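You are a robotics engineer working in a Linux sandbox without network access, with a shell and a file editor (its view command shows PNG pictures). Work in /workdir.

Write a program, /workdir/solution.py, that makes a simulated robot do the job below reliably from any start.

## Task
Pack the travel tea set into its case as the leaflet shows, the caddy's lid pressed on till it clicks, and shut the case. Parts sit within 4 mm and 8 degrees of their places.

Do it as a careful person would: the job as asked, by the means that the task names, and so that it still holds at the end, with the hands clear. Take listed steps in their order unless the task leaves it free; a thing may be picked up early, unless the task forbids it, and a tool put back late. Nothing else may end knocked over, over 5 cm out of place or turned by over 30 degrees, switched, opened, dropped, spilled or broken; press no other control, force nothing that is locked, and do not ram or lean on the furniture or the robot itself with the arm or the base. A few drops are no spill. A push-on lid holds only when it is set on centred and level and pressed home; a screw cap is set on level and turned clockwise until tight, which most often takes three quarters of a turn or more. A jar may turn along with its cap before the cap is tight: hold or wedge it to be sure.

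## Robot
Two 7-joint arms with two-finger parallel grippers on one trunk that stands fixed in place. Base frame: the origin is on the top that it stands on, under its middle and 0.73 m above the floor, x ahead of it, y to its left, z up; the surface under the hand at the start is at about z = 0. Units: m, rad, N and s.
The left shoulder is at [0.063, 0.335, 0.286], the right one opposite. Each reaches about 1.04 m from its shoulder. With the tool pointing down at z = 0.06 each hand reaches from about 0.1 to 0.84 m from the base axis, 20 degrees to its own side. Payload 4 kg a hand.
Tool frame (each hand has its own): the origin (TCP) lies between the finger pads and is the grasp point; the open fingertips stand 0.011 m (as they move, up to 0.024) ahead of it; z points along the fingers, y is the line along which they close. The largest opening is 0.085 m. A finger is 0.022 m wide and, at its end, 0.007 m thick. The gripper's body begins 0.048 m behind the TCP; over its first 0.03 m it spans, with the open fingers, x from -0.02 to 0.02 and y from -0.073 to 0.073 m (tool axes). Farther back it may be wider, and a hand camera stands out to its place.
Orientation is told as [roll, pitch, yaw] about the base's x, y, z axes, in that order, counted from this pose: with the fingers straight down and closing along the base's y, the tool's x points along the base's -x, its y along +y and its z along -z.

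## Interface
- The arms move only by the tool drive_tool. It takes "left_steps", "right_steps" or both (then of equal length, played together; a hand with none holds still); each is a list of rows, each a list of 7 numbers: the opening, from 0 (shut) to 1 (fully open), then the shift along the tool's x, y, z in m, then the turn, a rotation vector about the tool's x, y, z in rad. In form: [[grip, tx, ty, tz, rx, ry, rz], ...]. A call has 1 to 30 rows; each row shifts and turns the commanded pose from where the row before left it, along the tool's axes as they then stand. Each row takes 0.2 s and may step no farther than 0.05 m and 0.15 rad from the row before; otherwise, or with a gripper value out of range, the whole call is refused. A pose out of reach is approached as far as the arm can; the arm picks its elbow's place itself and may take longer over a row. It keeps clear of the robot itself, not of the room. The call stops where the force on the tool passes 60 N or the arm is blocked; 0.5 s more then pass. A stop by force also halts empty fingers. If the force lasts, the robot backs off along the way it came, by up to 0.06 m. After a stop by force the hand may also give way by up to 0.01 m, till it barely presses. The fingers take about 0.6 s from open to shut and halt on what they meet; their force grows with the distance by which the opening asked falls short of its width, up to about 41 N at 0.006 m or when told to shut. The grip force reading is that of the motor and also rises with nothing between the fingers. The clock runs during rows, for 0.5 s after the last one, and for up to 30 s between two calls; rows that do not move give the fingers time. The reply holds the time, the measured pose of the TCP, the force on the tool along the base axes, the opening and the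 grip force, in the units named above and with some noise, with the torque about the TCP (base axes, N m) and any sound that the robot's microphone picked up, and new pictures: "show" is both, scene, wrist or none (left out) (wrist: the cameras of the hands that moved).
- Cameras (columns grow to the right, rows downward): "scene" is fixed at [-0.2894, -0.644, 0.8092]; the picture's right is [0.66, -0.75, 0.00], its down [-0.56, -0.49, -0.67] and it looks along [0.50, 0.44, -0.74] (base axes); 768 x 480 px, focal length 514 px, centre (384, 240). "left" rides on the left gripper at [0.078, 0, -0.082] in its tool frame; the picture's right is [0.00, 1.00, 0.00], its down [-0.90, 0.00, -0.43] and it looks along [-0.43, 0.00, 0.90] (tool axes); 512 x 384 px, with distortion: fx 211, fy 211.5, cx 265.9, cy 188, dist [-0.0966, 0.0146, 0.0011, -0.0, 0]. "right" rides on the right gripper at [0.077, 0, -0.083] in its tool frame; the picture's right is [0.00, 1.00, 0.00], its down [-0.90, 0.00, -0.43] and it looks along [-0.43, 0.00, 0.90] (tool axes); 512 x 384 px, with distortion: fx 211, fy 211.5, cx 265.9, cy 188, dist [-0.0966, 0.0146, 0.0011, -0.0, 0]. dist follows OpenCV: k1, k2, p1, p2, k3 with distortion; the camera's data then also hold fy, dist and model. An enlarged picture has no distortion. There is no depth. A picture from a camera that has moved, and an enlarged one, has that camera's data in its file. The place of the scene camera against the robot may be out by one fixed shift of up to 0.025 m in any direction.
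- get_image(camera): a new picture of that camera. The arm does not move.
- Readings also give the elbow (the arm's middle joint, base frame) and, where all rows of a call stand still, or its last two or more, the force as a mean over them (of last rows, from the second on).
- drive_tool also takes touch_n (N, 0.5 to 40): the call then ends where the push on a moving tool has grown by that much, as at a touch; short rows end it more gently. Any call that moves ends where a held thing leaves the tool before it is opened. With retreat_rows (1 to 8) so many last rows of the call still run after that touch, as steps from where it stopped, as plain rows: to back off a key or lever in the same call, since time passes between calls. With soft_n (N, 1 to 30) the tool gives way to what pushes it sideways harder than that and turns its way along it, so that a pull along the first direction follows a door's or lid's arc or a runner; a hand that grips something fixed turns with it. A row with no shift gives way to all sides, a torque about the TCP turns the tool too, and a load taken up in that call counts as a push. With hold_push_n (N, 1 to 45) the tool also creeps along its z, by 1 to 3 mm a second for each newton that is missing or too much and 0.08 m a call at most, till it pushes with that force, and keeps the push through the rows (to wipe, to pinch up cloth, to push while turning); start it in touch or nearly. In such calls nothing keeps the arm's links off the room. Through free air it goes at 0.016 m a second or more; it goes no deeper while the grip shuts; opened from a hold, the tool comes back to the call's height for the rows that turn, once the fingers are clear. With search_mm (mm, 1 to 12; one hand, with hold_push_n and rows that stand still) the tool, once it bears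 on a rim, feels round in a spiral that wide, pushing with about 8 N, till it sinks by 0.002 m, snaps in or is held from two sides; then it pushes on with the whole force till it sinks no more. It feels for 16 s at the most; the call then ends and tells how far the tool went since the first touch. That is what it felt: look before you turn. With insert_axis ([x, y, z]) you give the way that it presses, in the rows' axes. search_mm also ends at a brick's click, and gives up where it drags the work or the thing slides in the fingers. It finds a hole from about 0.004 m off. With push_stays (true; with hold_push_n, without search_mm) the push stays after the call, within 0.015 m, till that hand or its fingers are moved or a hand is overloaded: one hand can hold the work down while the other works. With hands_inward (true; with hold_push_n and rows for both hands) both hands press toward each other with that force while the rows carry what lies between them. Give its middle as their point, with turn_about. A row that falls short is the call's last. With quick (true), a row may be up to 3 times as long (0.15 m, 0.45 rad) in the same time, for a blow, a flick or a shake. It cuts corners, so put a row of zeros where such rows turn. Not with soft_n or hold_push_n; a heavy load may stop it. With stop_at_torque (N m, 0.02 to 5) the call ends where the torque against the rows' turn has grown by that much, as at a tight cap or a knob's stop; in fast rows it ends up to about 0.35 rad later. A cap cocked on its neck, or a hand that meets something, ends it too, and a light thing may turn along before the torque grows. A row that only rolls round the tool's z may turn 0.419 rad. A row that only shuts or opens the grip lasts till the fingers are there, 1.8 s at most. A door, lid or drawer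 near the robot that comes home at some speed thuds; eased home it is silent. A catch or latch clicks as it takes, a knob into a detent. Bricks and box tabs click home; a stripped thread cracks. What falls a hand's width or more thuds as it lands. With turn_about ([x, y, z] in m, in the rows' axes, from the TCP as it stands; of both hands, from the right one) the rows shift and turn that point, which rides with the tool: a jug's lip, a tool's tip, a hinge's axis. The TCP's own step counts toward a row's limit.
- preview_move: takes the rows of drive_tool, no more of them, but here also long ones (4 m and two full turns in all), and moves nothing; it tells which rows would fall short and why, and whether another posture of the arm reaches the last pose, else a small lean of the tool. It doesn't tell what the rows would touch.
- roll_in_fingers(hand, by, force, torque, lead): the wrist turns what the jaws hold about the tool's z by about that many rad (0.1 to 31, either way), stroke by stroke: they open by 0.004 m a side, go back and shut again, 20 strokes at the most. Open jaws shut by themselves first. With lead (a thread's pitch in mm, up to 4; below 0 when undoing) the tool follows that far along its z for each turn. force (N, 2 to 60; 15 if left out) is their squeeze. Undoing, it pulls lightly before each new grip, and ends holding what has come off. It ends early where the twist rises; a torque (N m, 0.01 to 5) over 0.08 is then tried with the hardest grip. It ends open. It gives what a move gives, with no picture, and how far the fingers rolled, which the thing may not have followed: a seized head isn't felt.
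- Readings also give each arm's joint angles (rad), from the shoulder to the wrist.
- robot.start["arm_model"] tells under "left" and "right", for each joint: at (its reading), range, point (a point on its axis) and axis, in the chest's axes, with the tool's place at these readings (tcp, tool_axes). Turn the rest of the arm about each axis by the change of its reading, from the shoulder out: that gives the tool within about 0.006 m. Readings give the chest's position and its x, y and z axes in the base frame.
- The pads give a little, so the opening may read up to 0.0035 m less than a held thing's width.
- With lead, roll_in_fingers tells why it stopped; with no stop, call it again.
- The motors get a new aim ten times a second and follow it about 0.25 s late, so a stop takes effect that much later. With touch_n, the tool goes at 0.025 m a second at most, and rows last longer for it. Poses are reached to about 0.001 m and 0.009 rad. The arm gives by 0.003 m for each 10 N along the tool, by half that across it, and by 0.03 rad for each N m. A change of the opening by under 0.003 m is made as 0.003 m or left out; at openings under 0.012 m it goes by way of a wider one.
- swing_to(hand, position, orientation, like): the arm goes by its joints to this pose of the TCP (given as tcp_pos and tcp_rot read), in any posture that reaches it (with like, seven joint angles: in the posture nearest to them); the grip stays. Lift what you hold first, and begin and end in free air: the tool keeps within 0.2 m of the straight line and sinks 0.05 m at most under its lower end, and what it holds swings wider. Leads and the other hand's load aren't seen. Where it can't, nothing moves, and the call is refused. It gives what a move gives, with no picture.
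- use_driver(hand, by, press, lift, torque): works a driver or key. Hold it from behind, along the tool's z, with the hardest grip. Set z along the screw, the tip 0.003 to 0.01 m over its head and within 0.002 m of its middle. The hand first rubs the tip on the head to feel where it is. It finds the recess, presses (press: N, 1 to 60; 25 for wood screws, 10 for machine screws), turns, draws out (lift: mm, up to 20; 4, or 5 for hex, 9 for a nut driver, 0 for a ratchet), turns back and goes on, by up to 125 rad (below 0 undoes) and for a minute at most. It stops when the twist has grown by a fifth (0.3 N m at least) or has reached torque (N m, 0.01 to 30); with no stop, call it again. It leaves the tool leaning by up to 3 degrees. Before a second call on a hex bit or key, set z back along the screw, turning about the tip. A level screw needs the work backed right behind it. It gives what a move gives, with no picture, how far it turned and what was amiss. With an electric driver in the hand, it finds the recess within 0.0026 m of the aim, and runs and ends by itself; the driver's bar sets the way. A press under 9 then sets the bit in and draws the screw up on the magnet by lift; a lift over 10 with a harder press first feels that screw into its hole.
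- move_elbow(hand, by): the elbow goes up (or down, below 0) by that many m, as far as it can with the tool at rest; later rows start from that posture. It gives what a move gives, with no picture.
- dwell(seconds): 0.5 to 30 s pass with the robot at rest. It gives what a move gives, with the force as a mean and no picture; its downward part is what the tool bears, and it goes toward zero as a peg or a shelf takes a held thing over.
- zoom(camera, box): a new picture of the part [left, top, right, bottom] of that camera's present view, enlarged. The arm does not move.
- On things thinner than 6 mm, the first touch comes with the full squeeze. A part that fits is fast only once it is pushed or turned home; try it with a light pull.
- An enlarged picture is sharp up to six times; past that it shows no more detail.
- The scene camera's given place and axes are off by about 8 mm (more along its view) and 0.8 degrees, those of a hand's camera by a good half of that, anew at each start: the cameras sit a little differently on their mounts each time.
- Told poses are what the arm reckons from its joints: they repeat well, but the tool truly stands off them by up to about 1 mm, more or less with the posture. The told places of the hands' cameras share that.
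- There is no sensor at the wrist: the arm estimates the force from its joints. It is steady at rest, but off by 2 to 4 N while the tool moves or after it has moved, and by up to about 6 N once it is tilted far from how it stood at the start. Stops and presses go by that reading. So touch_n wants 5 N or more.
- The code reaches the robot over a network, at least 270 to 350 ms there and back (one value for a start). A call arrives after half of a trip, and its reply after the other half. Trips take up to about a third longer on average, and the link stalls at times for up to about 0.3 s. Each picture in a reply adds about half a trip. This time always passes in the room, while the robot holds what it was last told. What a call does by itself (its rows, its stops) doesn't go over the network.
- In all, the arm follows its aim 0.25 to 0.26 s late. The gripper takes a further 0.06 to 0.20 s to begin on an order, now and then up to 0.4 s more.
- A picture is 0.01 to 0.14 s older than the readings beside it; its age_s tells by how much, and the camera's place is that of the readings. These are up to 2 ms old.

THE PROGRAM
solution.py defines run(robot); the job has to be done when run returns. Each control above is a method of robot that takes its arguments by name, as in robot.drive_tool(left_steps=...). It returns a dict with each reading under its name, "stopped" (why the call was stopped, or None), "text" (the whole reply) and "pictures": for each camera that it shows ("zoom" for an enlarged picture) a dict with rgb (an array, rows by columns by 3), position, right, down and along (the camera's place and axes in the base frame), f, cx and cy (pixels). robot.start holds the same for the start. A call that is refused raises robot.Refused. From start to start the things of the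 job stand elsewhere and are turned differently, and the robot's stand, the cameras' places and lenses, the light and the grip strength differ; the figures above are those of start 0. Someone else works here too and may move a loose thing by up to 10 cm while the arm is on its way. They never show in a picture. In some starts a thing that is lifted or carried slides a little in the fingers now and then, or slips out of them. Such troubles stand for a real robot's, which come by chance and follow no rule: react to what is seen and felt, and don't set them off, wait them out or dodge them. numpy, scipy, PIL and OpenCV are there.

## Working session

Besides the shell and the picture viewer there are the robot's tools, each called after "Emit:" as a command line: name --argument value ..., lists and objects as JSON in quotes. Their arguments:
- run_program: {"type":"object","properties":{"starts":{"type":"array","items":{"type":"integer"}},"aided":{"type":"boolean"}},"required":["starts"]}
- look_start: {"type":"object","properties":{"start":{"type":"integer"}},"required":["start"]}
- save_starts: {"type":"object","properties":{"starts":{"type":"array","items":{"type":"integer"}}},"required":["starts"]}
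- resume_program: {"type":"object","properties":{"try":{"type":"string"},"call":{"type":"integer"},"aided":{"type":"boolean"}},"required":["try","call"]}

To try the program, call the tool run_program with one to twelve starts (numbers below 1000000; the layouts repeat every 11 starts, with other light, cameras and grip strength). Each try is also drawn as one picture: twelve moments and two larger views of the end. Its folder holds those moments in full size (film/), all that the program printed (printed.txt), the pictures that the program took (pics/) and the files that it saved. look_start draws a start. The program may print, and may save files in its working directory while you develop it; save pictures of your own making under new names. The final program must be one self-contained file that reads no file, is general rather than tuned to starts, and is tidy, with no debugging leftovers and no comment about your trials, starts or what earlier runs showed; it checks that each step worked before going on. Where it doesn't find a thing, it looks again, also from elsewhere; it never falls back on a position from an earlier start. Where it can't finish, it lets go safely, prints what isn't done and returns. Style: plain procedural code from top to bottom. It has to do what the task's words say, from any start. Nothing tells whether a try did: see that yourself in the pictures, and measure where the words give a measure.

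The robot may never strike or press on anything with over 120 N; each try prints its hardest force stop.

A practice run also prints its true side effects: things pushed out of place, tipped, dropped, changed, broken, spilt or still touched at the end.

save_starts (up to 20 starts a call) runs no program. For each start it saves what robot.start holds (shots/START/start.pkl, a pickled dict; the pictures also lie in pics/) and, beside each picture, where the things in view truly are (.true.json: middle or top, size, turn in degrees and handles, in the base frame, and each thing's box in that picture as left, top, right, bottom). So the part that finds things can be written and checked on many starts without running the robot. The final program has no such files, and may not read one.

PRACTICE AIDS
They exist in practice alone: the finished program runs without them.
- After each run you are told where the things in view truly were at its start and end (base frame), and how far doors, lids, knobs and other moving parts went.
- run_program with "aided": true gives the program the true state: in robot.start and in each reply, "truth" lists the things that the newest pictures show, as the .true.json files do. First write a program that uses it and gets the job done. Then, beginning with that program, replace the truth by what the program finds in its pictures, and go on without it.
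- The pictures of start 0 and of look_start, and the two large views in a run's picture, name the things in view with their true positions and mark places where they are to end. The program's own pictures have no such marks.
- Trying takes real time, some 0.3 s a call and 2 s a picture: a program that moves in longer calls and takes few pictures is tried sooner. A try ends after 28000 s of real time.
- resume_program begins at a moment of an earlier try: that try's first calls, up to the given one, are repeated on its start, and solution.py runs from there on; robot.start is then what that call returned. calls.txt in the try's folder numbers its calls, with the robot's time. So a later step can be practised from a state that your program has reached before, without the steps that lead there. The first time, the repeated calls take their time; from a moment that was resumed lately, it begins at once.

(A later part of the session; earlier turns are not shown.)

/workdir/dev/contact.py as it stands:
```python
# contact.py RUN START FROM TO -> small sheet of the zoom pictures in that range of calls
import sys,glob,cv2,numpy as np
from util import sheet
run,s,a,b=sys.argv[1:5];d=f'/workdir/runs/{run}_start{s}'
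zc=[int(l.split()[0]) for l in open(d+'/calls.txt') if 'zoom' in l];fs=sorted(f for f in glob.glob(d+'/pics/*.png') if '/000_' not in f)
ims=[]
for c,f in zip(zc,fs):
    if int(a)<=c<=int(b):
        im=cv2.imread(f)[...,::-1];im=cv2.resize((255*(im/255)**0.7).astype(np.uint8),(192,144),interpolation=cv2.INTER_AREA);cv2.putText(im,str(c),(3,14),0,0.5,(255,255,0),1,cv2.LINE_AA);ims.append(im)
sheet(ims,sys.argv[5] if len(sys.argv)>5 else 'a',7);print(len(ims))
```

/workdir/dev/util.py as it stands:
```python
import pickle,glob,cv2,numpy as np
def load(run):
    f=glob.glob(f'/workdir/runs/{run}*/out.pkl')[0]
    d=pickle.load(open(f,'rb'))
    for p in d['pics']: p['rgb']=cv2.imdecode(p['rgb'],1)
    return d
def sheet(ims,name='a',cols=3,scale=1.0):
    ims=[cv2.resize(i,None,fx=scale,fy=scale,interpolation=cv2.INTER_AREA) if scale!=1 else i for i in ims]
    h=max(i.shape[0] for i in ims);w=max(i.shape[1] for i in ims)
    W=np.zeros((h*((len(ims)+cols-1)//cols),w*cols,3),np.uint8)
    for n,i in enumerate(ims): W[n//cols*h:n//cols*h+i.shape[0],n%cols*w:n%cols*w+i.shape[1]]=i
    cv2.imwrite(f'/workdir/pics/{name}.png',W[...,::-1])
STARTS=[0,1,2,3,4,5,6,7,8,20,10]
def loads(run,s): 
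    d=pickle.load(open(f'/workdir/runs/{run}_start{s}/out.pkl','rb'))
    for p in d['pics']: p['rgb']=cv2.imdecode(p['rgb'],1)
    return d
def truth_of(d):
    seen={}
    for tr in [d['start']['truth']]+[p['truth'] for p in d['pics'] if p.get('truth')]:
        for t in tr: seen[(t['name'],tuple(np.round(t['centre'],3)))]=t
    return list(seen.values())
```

View /workdir/pics/a.png

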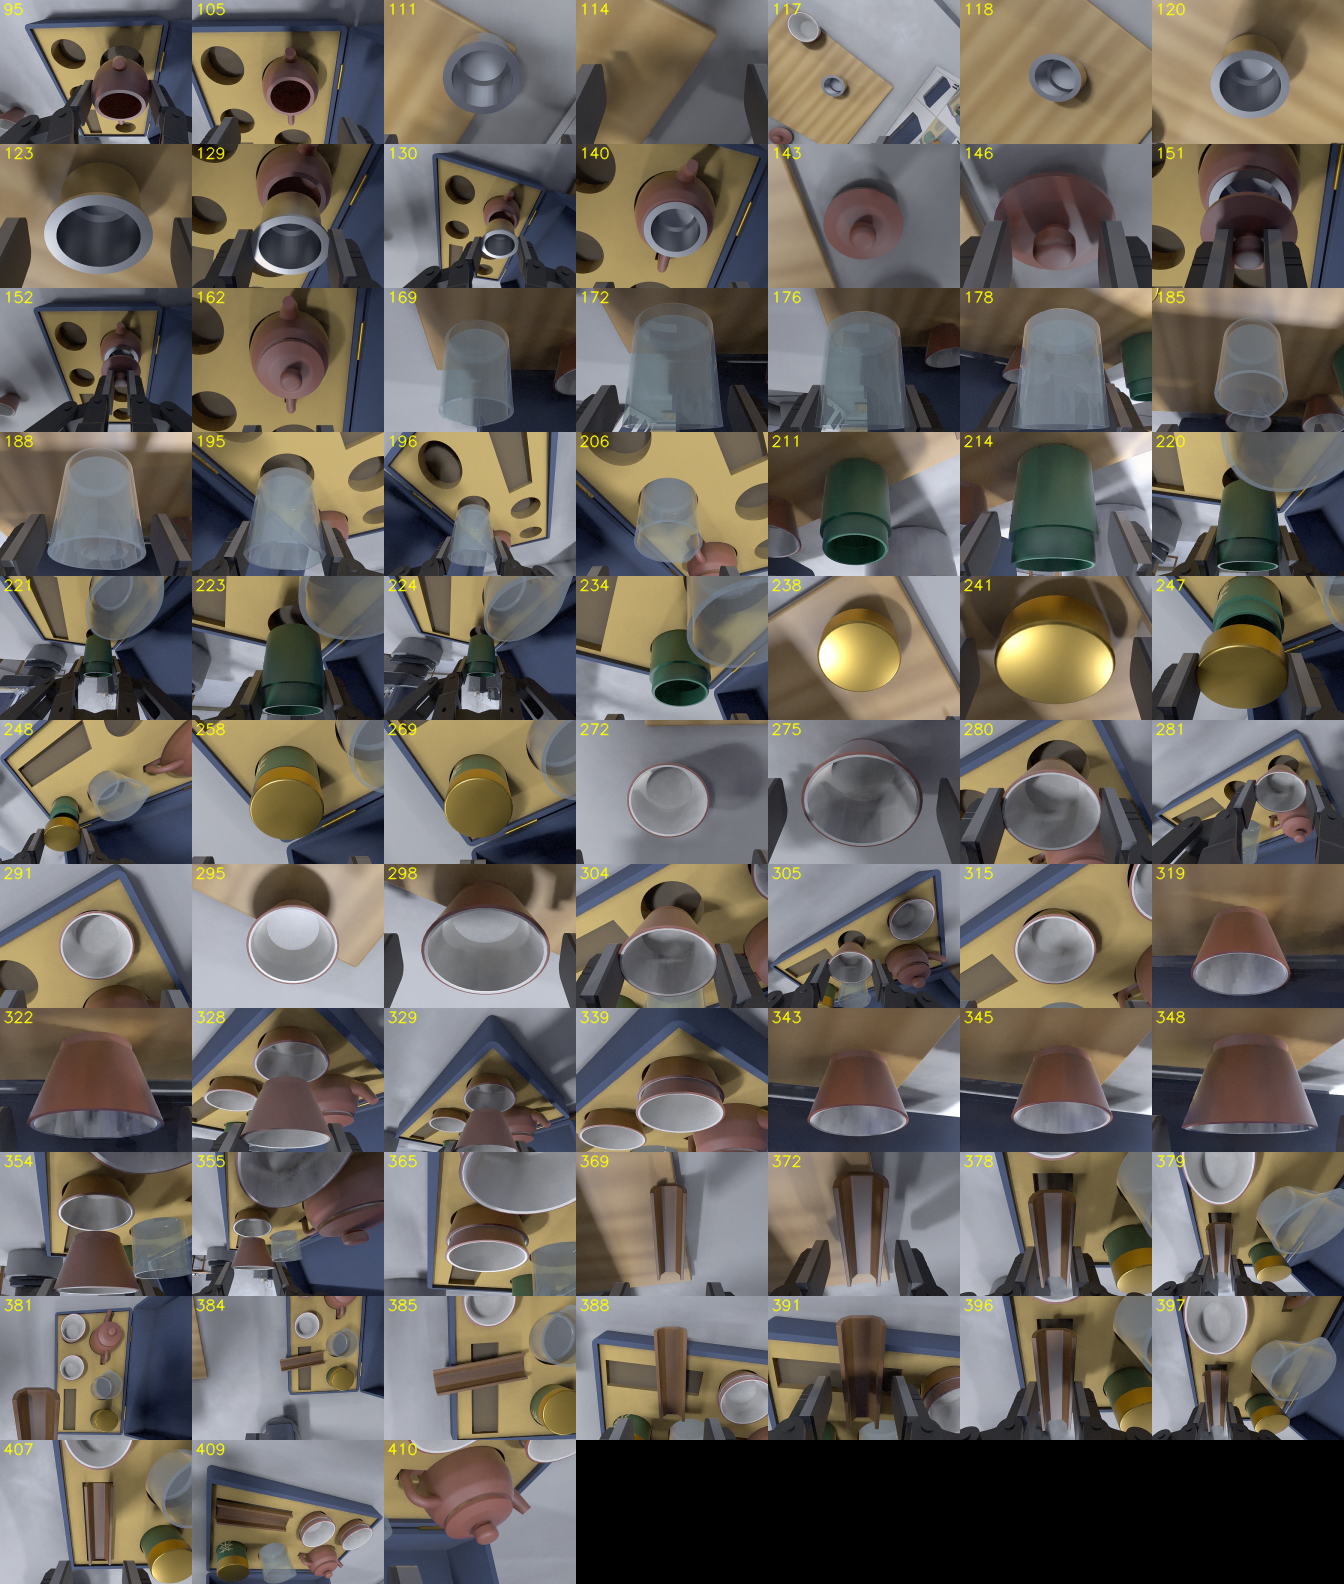

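View /workdir/pics/b.png

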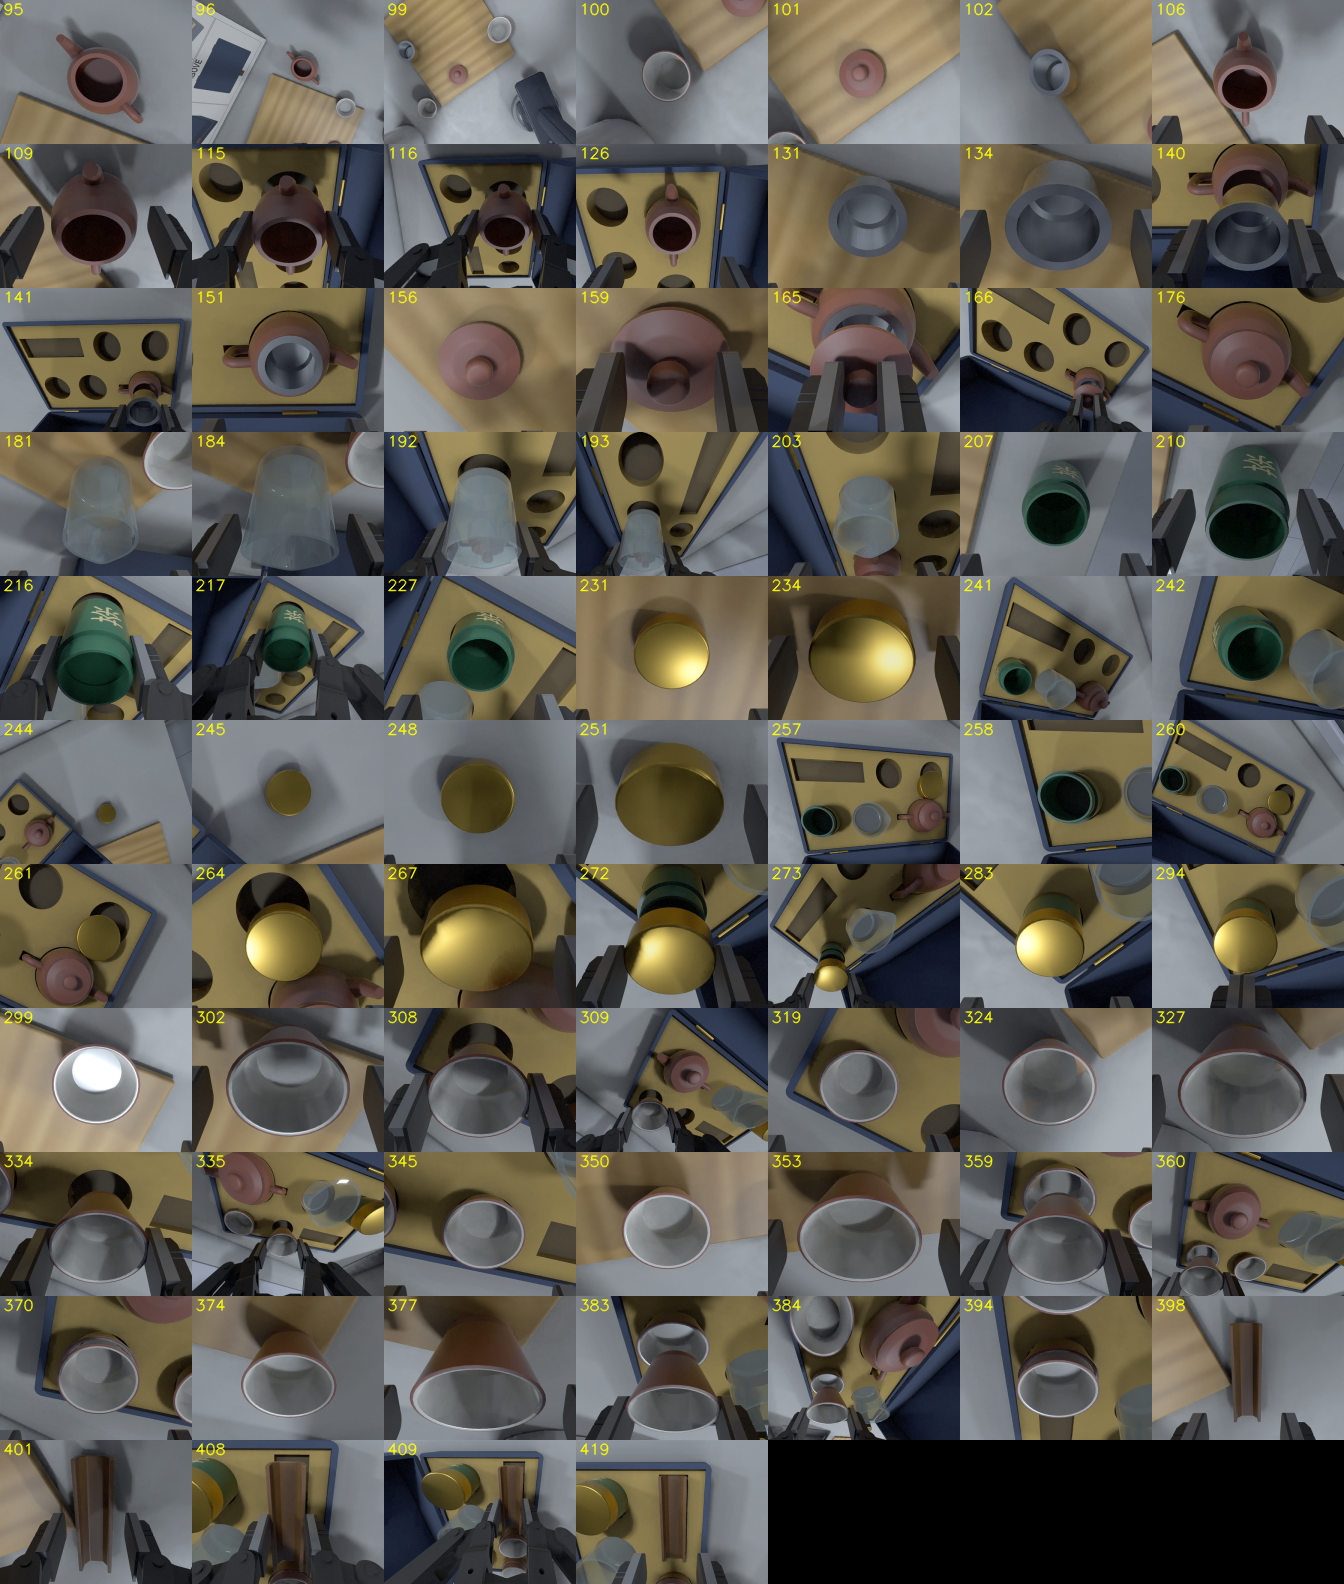

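Emit:
run_program --starts '[311,312,313,314,315,316,317,318,319,320,321]'

```text
start 311: the program ran to its end; ended at 786 s after 421 calls; force stops 0; side effects: none; picture: runs/032_start311/film.png
truly, at the start (base frame, m): travel tea case middle [0.263, -0.236, 0.015], turned -88.0 degrees; little clay pot middle [0.169, 0.093, 0.032], turned -175.0 degrees; infuser basket middle [0.363, 0.227, 0.02], turned -169.0 degrees; clay pot lid middle [0.281, -0.037, 0.012], turned 166.0 degrees; glass tea pitcher middle [0.195, -0.41, 0.039], turned 88.0 degrees; small tea caddy middle [0.394, -0.531, 0.036], turned -101.0 degrees; small clay cup middle [0.257, 0.213, 0.024], turned 152.0 degrees; small clay cup middle [0.375, -0.037, 0.016], turned -157.0 degrees; small clay cup middle [0.195, -0.489, 0.024], turned 138.0 degrees; small clay cup middle [0.28, -0.469, 0.024], turned -56.0 degrees; bamboo tea scoop middle [0.287, -0.614, 0.014], turned 96.0 degrees; caddy lid middle [0.155, -0.578, 0.014], turned 126.0 degrees; travel tea case lid middle [0.398, -0.232, 0.093], turned to 108.0 degrees (shut 0.0, open 108.0); tea set leaflet middle [0.551, 0.041, 0.133], turned -87.0 degrees; second tea set board middle [0.283, -0.5, 0.004], turned -90.0 degrees; first tea set board middle [0.283, 0.11, 0.004], turned -90.0 degrees
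truly, at the end (base frame, m): travel tea case middle [0.259, -0.235, 0.015], turned -88.0 degrees; little clay pot middle [0.283, -0.163, 0.032], turned -88.0 degrees; infuser basket middle [0.283, -0.163, 0.041], turned 17.0 degrees; clay pot lid middle [0.283, -0.163, 0.062], turned 140.0 degrees; glass tea pitcher middle [0.289, -0.261, 0.039], turned -87.0 degrees; small tea caddy middle [0.291, -0.327, 0.036], turned -81.0 degrees; small clay cup middle [0.214, -0.146, 0.024], turned 125.0 degrees; small clay cup middle [0.216, -0.222, 0.024], turned 159.0 degrees; small clay cup middle [0.216, -0.222, 0.034], turned -143.0 degrees; small clay cup middle [0.215, -0.146, 0.034], turned 7.0 degrees; bamboo tea scoop middle [0.22, -0.309, 0.028], turned -88.0 degrees; second tea set board middle [0.283, -0.5, 0.004], turned -90.0 degrees
truly, parts that move: travel tea case lid turns from 0 (shut) to 108 (open) degrees: 108 at the start, -0 to 108 on the way, -0 at the end
The tea set is packed and the case is shut.

start 312: the program ran to its end; ended at 811 s after 442 calls; force stops 0; side effects: none; picture: runs/032_start312/film.png
truly, at the start (base frame, m): travel tea case middle [0.291, -0.235, 0.015], turned -87.0 degrees; little clay pot middle [0.423, 0.125, 0.032], turned -104.0 degrees; infuser basket middle [0.46, 0.217, 0.024], turned -3.0 degrees; clay pot lid middle [0.248, 0.014, 0.02], turned -148.0 degrees; glass tea pitcher middle [0.428, -0.417, 0.039], turned 162.0 degrees; small tea caddy middle [0.397, -0.619, 0.033], turned 103.0 degrees; small clay cup middle [0.246, 0.142, 0.024], turned 144.0 degrees; small clay cup middle [0.341, -0.036, 0.016], turned -83.0 degrees; small clay cup middle [0.245, -0.43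, 0.024], turned -90.0 degrees; small clay cup middle [0.314, -0.449, 0.024], turned 176.0 degrees; bamboo tea scoop middle [0.214, -0.596, 0.016], turned -71.0 degrees; caddy lid middle [0.289, -0.574, 0.016], turned 92.0 degrees; second tea set board middle [0.333, -0.5, 0.004], turned -90.0 degrees; travel tea case lid middle [0.426, -0.228, 0.093], turned to 108.0 degrees (shut 0.0, open 108.0); tea set leaflet middle [0.605, 0.176, 0.133], turned -87.0 degrees; first tea set board middle [0.352, 0.114, 0.004], turned -88.0 degrees
truly, at the end (base frame, m): travel tea case middle [0.287, -0.235, 0.015], turned -87.0 degrees; little clay pot middle [0.31, -0.162, 0.032], turned -87.0 degrees; infuser basket middle [0.309, -0.162, 0.041], turned -23.0 degrees; small clay cup middle [0.245, -0.223, 0.024], turned -80.0 degrees; small clay cup middle [0.24, -0.146, 0.034], turned -121.0 degrees; second tea set board middle [0.333, -0.5, 0.004], turned -90.0 degrees
truly, parts that move: travel tea case lid turns from 0 (shut) to 108 (open) degrees: 108 at the start, -0 to 108 on the way, -0 at the end
The tea set is packed and the case is shut.

start 313: the program ran to its end; ended at 782 s after 416 calls; force stops 0; side effects: none; picture: runs/032_start313/film.png
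truly, at the start (base frame, m): travel tea case middle [0.253, -0.17, 0.015], turned -179.0 degrees; little clay pot middle [0.214, 0.024, 0.032], turned -71.0 degrees; infuser basket middle [0.332, 0.197, 0.024], turned 136.0 degrees; clay pot lid middle [0.316, -0.037, 0.012], turned -36.0 degrees; glass tea pitcher middle [0.313, -0.44, 0.039], turned -90.0 degrees; small tea caddy middle [0.365, -0.53, 0.033], turned 167.0 degrees; small clay cup middle [0.158, 0.157, 0.024], turned 93.0 degrees; small clay cup middle [0.111, -0.017, 0.016], turned 124.0 degrees; small clay cup middle [0.145, -0.43, 0.024], turned -90.0 degrees; small clay cup middle [0.228, -0.43, 0.024], turned -90.0 degrees; bamboo tea scoop middle [0.213, -0.518, 0.016], turned 15.0 degrees; caddy lid middle [0.286, -0.604, 0.016], turned 34.0 degrees; travel tea case lid middle [0.256, -0.305, 0.093], turned to 108.0 degrees (shut 0.0, open 108.0); tea set leaflet middle [0.491, 0.097, 0.133], turned -92.0 degrees; second tea set board middle [0.233, -0.5, 0.004], turned -90.0 degrees; first tea set board middle [0.233, 0.11, 0.004], turned -90.0 degrees
truly, at the end (base frame, m): travel tea case middle [0.253, -0.17, 0.015], turned -179.0 degrees; little clay pot middle [0.325, -0.195, 0.032], turned -179.0 degrees; infuser basket middle [0.326, -0.195, 0.041], turned 155.0 degrees; clay pot lid middle [0.326, -0.195, 0.062], turned -49.0 degrees; glass tea pitcher middle [0.228, -0.2, 0.039], turned -179.0 degrees; small tea caddy middle [0.16, -0.2, 0.036], turned -7.0 degrees; small clay cup middle [0.342, -0.127, 0.024], turned 50.0 degrees; small clay cup middle [0.266, -0.129, 0.024], turned 154.0 degrees; bamboo tea scoop middle [0.18, -0.129, 0.028], turned 1.0 degrees; caddy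 lid middle [0.16, -0.2, 0.06], turned 114.0 degrees; second tea set board middle [0.233, -0.5, 0.004], turned -90.0 degrees
truly, parts that move: travel tea case lid turns from 0 (shut) to 108 (open) degrees: 108 at the start, -0 to 108 on the way, -0 at the end
The tea set is packed and the case is shut.

start 314: the program ran to its end; ended at 803 s after 432 calls; force stops 0; side effects: none; picture: runs/032_start314/film.png
truly, at the start (base frame, m): travel tea case middle [0.277, -0.19, 0.015], turned 172.0 degrees; little clay pot middle [0.271, 0.181, 0.032], turned 91.0 degrees; infuser basket middle [0.415, 0.262, 0.02], turned 175.0 degrees; clay pot lid middle [0.281, 0.011, 0.012], turned 114.0 degrees; glass tea pitcher middle [0.363, -0.39, 0.039], turned -90.0 degrees; small tea caddy middle [0.281, -0.465, 0.036], turned 94.0 degrees; small clay cup middle [0.333, 0.277, 0.021], turned -85.0 degrees; small clay cup middle [0.198, 0.086, 0.024], turned 4.0 degrees; small clay cup middle [0.199, -0.359, 0.024], turned -107.0 degrees; small clay cup middle [0.278, -0.38, 0.024], turned -90.0 degrees; bamboo tea scoop middle [0.174, -0.46, 0.016], turned -163.0 degrees; caddy lid middle [0.278, -0.536, 0.016], turned 59.0 degrees; tea set leaflet middle [0.545, 0.182, 0.133], turned -90.0 degrees; travel tea case lid middle [0.259, -0.324, 0.093], turned to 108.0 degrees (shut 0.0, open 108.0); second tea set board middle [0.283, -0.45, 0.004], turned -90.0 degrees; first tea set board middle [0.283, 0.16, 0.004], turned -90.0 degrees
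truly, at the end (base frame, m): travel tea case middle [0.28, -0.191, 0.015], turned 172.0 degrees; infuser basket middle [0.347, -0.225, 0.041], turned 109.0 degrees; small clay cup middle [0.299, -0.151, 0.024], turned 92.0 degrees; second tea set board middle [0.283, -0.45, 0.004], turned -90.0 degrees
truly, parts that move: travel tea case lid turns from 0 (shut) to 108 (open) degrees: 108 at the start, -0 to 108 on the way, -0 at the end
Hitch: the cup could not be gripped
The tea set is packed and the case is shut.

start 315: the program ran to its end; ended at 830 s after 439 calls; force stops 0; side effects: none; picture: runs/032_start315/film.png
truly, at the start (base frame, m): travel tea case middle [0.32, -0.122, 0.015], turned -168.0 degrees; little clay pot middle [0.409, 0.14, 0.032], turned 90.0 degrees; infuser basket middle [0.449, 0.31, 0.024], turned -171.0 degrees; clay pot lid middle [0.328, 0.22, 0.02], turned -90.0 degrees; glass tea pitcher middle [0.418, -0.358, 0.039], turned -23.0 degrees; small tea caddy middle [0.343, -0.422, 0.036], turned 79.0 degrees; small clay cup middle [0.372, 0.324, 0.021], turned 28.0 degrees; small clay cup middle [0.235, 0.199, 0.024], turned -164.0 degrees; small clay cup middle [0.245, -0.33, 0.024], turned -90.0 degrees; small clay cup middle [0.33, -0.349, 0.024], turned -100.0 degrees; bamboo tea scoop middle [0.271, -0.496, 0.016], turned 88.0 degrees; caddy lid middle [0.34, -0.503, 0.016], turned 66.0 degrees; travel tea case lid middle [0.349, -0.255, 0.093], turned to 108.0 degrees (shut 0.0, open 108.0); tea set leaflet middle [0.616, 0.193, 0.133], turned -87.0 degrees; first tea set board middle [0.333, 0.21, 0.004], turned -90.0 degrees; second tea set board middle [0.333, -0.4, 0.004],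 turned -90.0 degrees
truly, at the end (base frame, m): travel tea case middle [0.321, -0.123, 0.015], turned -168.0 degrees; little clay pot middle [0.396, -0.133, 0.032], turned -168.0 degrees; infuser basket middle [0.397, -0.132, 0.041], turned 139.0 degrees; clay pot lid middle [0.397, -0.132, 0.062], turned -76.0 degrees; small clay cup middle [0.4, -0.062, 0.034], turned -120.0 degrees; small clay cup middle [0.4, -0.063, 0.024], turned 164.0 degrees
truly, parts that move: travel tea case lid turns from 0 (shut) to 108 (open) degrees: 108 at the start, -0 to 108 on the way, -0 at the end
The tea set is packed and the case is shut.

start 316: the program ran to its end; ended at 837 s after 448 calls; force stops 0; side effects: none; picture: runs/032_start316/film.png
truly, at the start (base frame, m): travel tea case middle [0.471, -0.329, 0.015], turned 110.0 degrees; little clay pot middle [0.308, -0.028, 0.024], turned 161.0 degrees; infuser basket middle [0.244, 0.2, 0.024], turned -90.0 degrees; clay pot lid middle [0.148, 0.124, 0.02], turned -16.0 degrees; glass tea pitcher middle [0.324, -0.519, 0.039], turned -146.0 degrees; small tea caddy middle [0.318, -0.737, 0.028], turned 84.0 degrees; small clay cup middle [0.113, 0.224, 0.016], turned 129.0 degrees; small clay cup middle [0.182, 0.004, 0.024], turned -21.0 degrees; small clay cup middle [0.155, -0.472, 0.024], turned -94.0 degrees; small clay cup middle [0.26, -0.5, 0.024], turned -178.0 degrees; bamboo tea scoop middle [0.116, -0.678, 0.008], turned 148.0 degrees; caddy lid middle [0.222, -0.624, 0.016], turned -139.0 degrees; travel tea case lid middle [0.343, -0.376, 0.093], turned to 108.0 degrees (shut 0.0, open 108.0); tea set leaflet middle [0.5, 0.171, 0.133], turned -89.0 degrees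; second tea set board middle [0.245, -0.569, 0.004], turned -96.0 degrees; first tea set board middle [0.234, 0.108, 0.004], turned -82.0 degrees
truly, at the end (base frame, m): travel tea case middle [0.473, -0.331, 0.015], turned 111.0 degrees; little clay pot middle [0.474, -0.408, 0.032], turned 109.0 degrees; infuser basket middle [0.474, -0.408, 0.041], turned 140.0 degrees; second tea set board middle [0.245, -0.569, 0.004], turned -96.0 degrees
truly, parts that move: travel tea case lid turns from 0 (shut) to 108 (open) degrees: 108 at the start, -0 to 108 on the way, -0 at the end
The tea set is packed and the case is shut.

start 317: the program ran to its end; ended at 861 s after 476 calls; force stops 0; side effects: none; picture: runs/032_start317/film.png
truly, at the start (base frame, m): travel tea case middle [0.282, -0.137, 0.015], turned -92.0 degrees; little clay pot middle [0.409, 0.235, 0.032], turned 174.0 degrees; infuser basket middle [0.461, 0.329, 0.021], turned -70.0 degrees; clay pot lid middle [0.217, 0.067, 0.012], turned -53.0 degrees; glass tea pitcher middle [0.422, -0.341, 0.039], turned -86.0 degrees; small tea caddy middle [0.433, -0.491, 0.036], turned 169.0 degrees; small clay cup middle [0.271, 0.328, 0.021], turned -76.0 degrees; small clay cup middle [0.249, 0.225, 0.024], turned 141.0 degrees; small clay cup middle [0.254, -0.343, 0.024], turned -86.0 degrees; small clay cup middle [0.349, -0.357, 0.024], turned 146.0 degrees; bamboo tea scoop middle [0.266, -0.49, 0.016], turned -93.0 degrees; caddy lid middle [0.354, -0.468, 0.016], turned -64.0 degrees; travel tea case lid middle [0.418, -0.142, 0.093], turned to 108.0 degrees (shut 0.0, open 108.0); second tea set board middle [0.346, -0.407, 0.004], turned -86.0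 degrees; tea set leaflet middle [0.625, 0.256, 0.133], turned -92.0 degrees; first tea set board middle [0.337, 0.214, 0.004], turned -89.0 degrees
truly, at the end (base frame, m): travel tea case middle [0.283, -0.137, 0.015], turned -92.0 degrees; little clay pot middle [0.312, -0.068, 0.032], turned -94.0 degrees; infuser basket middle [0.313, -0.066, 0.041], turned 154.0 degrees; clay pot lid middle [0.313, -0.066, 0.062], turned -86.0 degrees; small clay cup middle [0.242, -0.122, 0.034], turned -94.0 degrees; small clay cup middle [0.245, -0.045, 0.024], turned 123.0 degrees; small clay cup middle [0.241, -0.122, 0.024], turned -156.0 degrees
truly, parts that move: travel tea case lid turns from 0 (shut) to 108 (open) degrees: 108 at the start, -0 to 108 on the way, -0 at the end
Hitch: the caddy lid could not be gripped
The tea set is packed and the case is shut.

start 318: the program ran to its end; ended at 812 s after 432 calls; force stops 0; side effects: none; picture: runs/032_start318/film.png
truly, at the start (base frame, m): travel tea case middle [0.282, -0.237, 0.015], turned -82.0 degrees; little clay pot middle [0.277, -0.032, 0.024], turned 96.0 degrees; infuser basket middle [0.436, 0.156, 0.024], turned -134.0 degrees; clay pot lid middle [0.416, 0.004, 0.02], turned 124.0 degrees; glass tea pitcher middle [0.413, -0.44, 0.039], turned -90.0 degrees; small tea caddy middle [0.31, -0.595, 0.036], turned -123.0 degrees; small clay cup middle [0.267, 0.145, 0.024], turned -16.0 degrees; small clay cup middle [0.241, 0.068, 0.024], turned 96.0 degrees; small clay cup middle [0.232, -0.466, 0.024], turned 173.0 degrees; small clay cup middle [0.328, -0.43, 0.024], turned -90.0 degrees; bamboo tea scoop middle [0.205, -0.583, 0.014], turned 53.0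 degrees; caddy lid middle [0.431, -0.573, 0.016], turned 172.0 degrees; tea set leaflet middle [0.61, 0.13, 0.133], turned -90.0 degrees; travel tea case lid middle [0.416, -0.219, 0.093], turned to 108.0 degrees (shut 0.0, open 108.0); first tea set board middle [0.341, 0.107, 0.004], turned -92.0 degrees; second tea set board middle [0.333, -0.5, 0.004], turned -90.0 degrees
truly, at the end (base frame, m): travel tea case middle [0.279, -0.238, 0.015], turned -83.0 degrees; infuser basket middle [0.295, -0.163, 0.041], turned -143.0 degrees; clay pot lid middle [0.295, -0.163, 0.062], turned 87.0 degrees; small clay cup middle [0.225, -0.153, 0.034], turned -23.0 degrees; second tea set board middle [0.333, -0.5, 0.004], turned -90.0 degrees
truly, parts that move: travel tea case lid turns from 0 (shut) to 108 (open) degrees: 108 at the start, -0 to 108 on the way, -0 at the end
The tea set is packed and the case is shut.

start 319: the program ran to its end; ended at 879 s after 462 calls; force stops 0; side effects: none; picture: runs/032_start319/film.png
truly, at the start (base frame, m): travel tea case middle [0.215, -0.223, 0.015], turned -89.0 degrees; little clay pot middle [0.243, -0.021, 0.026], turned -72.0 degrees; infuser basket middle [0.236, 0.199, 0.024], turned 61.0 degrees; clay pot lid middle [0.224, 0.098, 0.02], turned 51.0 degrees; glass tea pitcher middle [0.317, -0.427, 0.039], turned -33.0 degrees; small tea caddy middle [0.351, -0.539, 0.036], turned 72.0 degrees; small clay cup middle [0.126, 0.178, 0.024], turned 92.0 degrees; small clay cup middle [0.136, 0.087, 0.024], turned 168.0 degrees; small clay cup middle [0.157, -0.458, 0.024], turned -19.0 degrees; small clay cup middle [0.228, -0.43, 0.024], turned -90.0 degrees; bamboo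 tea scoop middle [0.104, -0.551, 0.013], turned 69.0 degrees; caddy lid middle [0.231, -0.585, 0.016], turned -130.0 degrees; travel tea case lid middle [0.351, -0.222, 0.093], turned to 108.0 degrees (shut 0.0, open 108.0); tea set leaflet middle [0.487, 0.171, 0.133], turned -90.0 degrees; first tea set board middle [0.233, 0.11, 0.004], turned -90.0 degrees; second tea set board middle [0.233, -0.5, 0.004], turned -90.0 degrees
truly, at the end (base frame, m): travel tea case middle [0.214, -0.225, 0.015], turned -89.0 degrees; little clay pot middle [0.239, -0.153, 0.032], turned -89.0 degrees; infuser basket middle [0.239, -0.151, 0.041], turned -28.0 degrees; clay pot lid middle [0.239, -0.151, 0.062], turned 53.0 degrees; glass tea pitcher middle [0.242, -0.25, 0.039], turned -89.0 degrees; small clay cup middle [0.17, -0.135, 0.034], turned -62.0 degrees; second tea set board middle [0.233, -0.5, 0.004], turned -90.0 degrees
truly, parts that move: travel tea case lid turns from 0 (shut) to 108 (open) degrees: 108 at the start, -0 to 108 on the way, -0 at the end
The tea set is packed and the case is shut.

start 320: the program ran to its end; ended at 795 s after 425 calls; force stops 0; side effects: none; picture: runs/032_start320/film.png
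truly, at the start (base frame, m): travel tea case middle [0.236, -0.112, 0.015], turned 177.0 degrees; little clay pot middle [0.378, 0.175, 0.032], turned -54.0 degrees; infuser basket middle [0.388, 0.349, 0.024], turned 136.0 degrees; clay pot lid middle [0.285, 0.128, 0.012], turned -72.0 degrees; glass tea pitcher middle [0.363, -0.29, 0.039], turned -90.0 degrees; small tea caddy middle [0.181, -0.351, 0.036], turned 154.0 degrees; small clay cup middle [0.219, 0.354, 0.024], turned -155.0 degrees; small clay cup middle [0.177, 0.114, 0.016], turned -15.0 degrees; small clay cup middle [0.195, -0.28, 0.024], turned -90.0 degrees; small clay cup middle [0.278, -0.28, 0.024], turned -90.0 degrees; bamboo tea scoop middle [0.231, -0.442, 0.016], turned -9.0 degrees; caddy lid middle [0.364, -0.419, 0.016], turned -89.0 degrees; tea set leaflet middle [0.557, 0.262, 0.133], turned -87.0 degrees; first tea set board middle [0.283, 0.26, 0.004], turned -90.0 degrees; travel tea case lid middle [0.23, -0.248, 0.093], turned to 108.0 degrees (shut 0.0, open 108.0); second tea set board middle [0.283, -0.35, 0.004], turned -90.0 degrees
truly, at the end (base frame, m): travel tea case middle [0.234, -0.112, 0.015], turned 178.0 degrees; little clay pot middle [0.304, -0.141, 0.032], turned 178.0 degrees; infuser basket middle [0.305, -0.142, 0.041], turned 102.0 degrees; clay pot lid middle [0.304, -0.142, 0.062], turned -60.0 degrees; glass tea pitcher middle [0.207, -0.14, 0.039], turned 179.0 degrees; small clay cup middle [0.25, -0.07, 0.024], turned -38.0 degrees
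truly, parts that move: travel tea case lid turns from 0 (shut) to 108 (open) degrees: 108 at the start, -0 to 108 on the way, -0 at the end
Hitch: the infuser could not be gripped
The tea set is packed and the case is shut.

start 321: the program ran to its end; ended at 1148 s after 560 calls; force stops 0; side effects: none; picture: runs/032_start321/film.png
truly, at the start (base frame, m): travel tea case middle [0.309, -0.123, 0.015], turned -163.0 degrees; little clay pot middle [0.381, 0.195, 0.032], turned -18.0 degrees; infuser basket middle [0.407, 0.301, 0.024], turned -147.0 degrees; clay pot lid middle [0.276, 0.191, 0.02], turned -59.0 degrees; glass tea pitcher middle [0.413, -0.34, 0.039], turned -90.0 degrees; small tea caddy middle [0.4, -0.418, 0.036], turned 175.0 degrees; small clay cup middle [0.291, 0.305, 0.024], turned -124.0 degrees; small clay cup middle [0.233, 0.087, 0.02], turned -19.0 degrees; small clay cup middle [0.245, -0.33, 0.024], turned -90.0 degrees; small clay cup middle [0.334, -0.306, 0.024], turned 15.0 degrees; bamboo tea scoop middle [0.201, -0.425, 0.013], turned -110.0 degrees; caddy lid middle [0.327, -0.492, 0.016], turned 51.0 degrees; travel tea case lid middle [0.349, -0.253, 0.093], turned to 108.0 degrees (shut 0.0, open 108.0); first tea set board middle [0.337, 0.211, 0.004], turned -88.0 degrees; second tea set board middle [0.333, -0.4, 0.004], turned -90.0 degrees; tea set leaflet middle [0.613, 0.278, 0.133], turned -87.0 degrees
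truly, at the end (base frame, m): travel tea case middle [0.337, -0.15, 0.015], turned -160.0 degrees; little clay pot middle [0.412, -0.149, 0.032], turned -160.0 degrees; infuser basket middle [0.413, -0.149, 0.041], turned 131.0 degrees; clay pot lid middle [0.413, -0.149, 0.062], turned -23.0 degrees; small tea caddy middle [0.257, -0.208, 0.036], turned -119.0 degrees; small clay cup middle [0.407, -0.079, 0.024], turned -151.0 degrees; small clay cup middle [0.335, -0.106, 0.024], turned -31.0 degrees; bamboo tea scoop middle [0.254, -0.134, 0.028], turned 20.0 degrees
truly, parts that move: travel tea case lid turns from 0 (shut) to 108 (open) degrees: 108 at the start, -0 to 108 on the way, -0 at the end
Hitch: the arm fell short of its aim
Hitch: the case's lid is not where it was
Hitch: the case is not to be seen
Hitch: the case's lid is not where it was
Hitch: the case's lid is not where it was
The tea set is packed and the case is shut.
```

View /workdir/runs/032_start321/film.png

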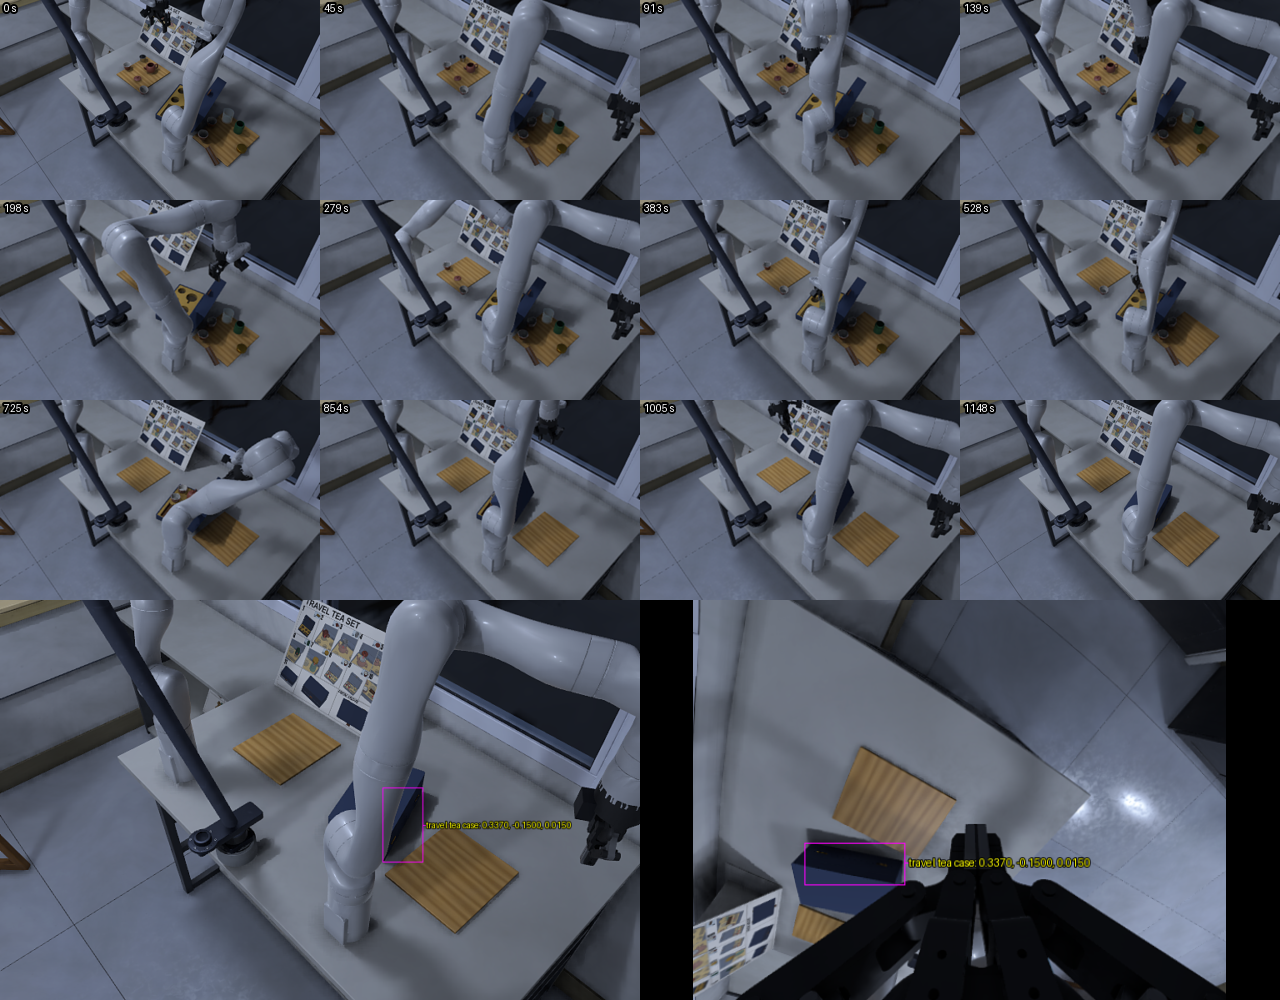

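```bash
cd /workdir/dev; python contact.py 032 321 370 560 a; awk '$1>=375 && $1<=470' ../runs/032_start321/calls.txt | awk '{printf "%s:%s:%s ", $1,$2,substr($4,1,5)}'
```

```text
62
375:701.5:drive 376:701.8:zoom 377:706.2:drive 378:706.6:zoom 379:707.0:zoom 380:707.5:zoom 381:708.5:zoom 382:709.0:zoom 383:709.5:zoom 384:710.0:zoom 385:711.7:drive 386:715.9:drive 387:717.6:move_ 388:719.8:drive 389:723.2:move_ 390:725.4:drive 391:727.7:move_ 392:728.1:zoom 393:730.1:drive 394:732.4:drive 395:734.4:drive 396:741.2:drive 397:744.0:drive 398:745.1:drive 399:746.4:drive 400:748.2:drive 401:750.2:drive 402:752.2:move_ 403:754.9:drive 404:755.9:drive 405:760.3:move_ 406:761.9:drive 407:769.4:swing 408:774.0:swing 409:778.6:swing 410:781.0:drive 411:783.5:drive 412:783.8:zoom 413:785.4:drive 414:787.9:drive 415:788.2:zoom 416:795.9:drive 417:796.2:zoom 418:801.1:drive 419:804.4:swing 420:805.6:drive 421:806.1:zoom 422:811.2:drive 423:811.5:zoom 424:816.3:zoom 425:816.8:zoom 426:819.4:drive 427:820.5:move_ 428:822.7:drive 429:824.4:move_ 430:827.0:drive 431:829.0:drive 432:830.0:drive 433:830.4:zoom 434:837.0:drive 435:839.0:drive 436:840.1:move_ 437:842.7:drive 438:844.5:drive 439:846.7:drive 440:847.0:zoom 441:853.7:drive 442:854.0:zoom 443:860.2:drive 444:860.6:zoom 445:867.2:drive 446:867.5:zoom 447:872.4:zoom 448:872.9:zoom 449:875.0:drive 450:875.3:zoom 451:881.4:drive 452:883.0:drive 453:886.2:drive 454:888.7:drive 455:890.5:drive 456:892.3:move_ 457:894.5:drive 458:894.9:zoom 459:901.3:drive 460:901.7:zoom 461:908.1:drive 462:908.5:zoom 463:915.0:drive 464:915.3:zoom 465:921.7:drive 466:923.4:move_ 467:923.8:zoom 468:929.1:drive 469:931.1:drive 470:932.2:move_ 
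```

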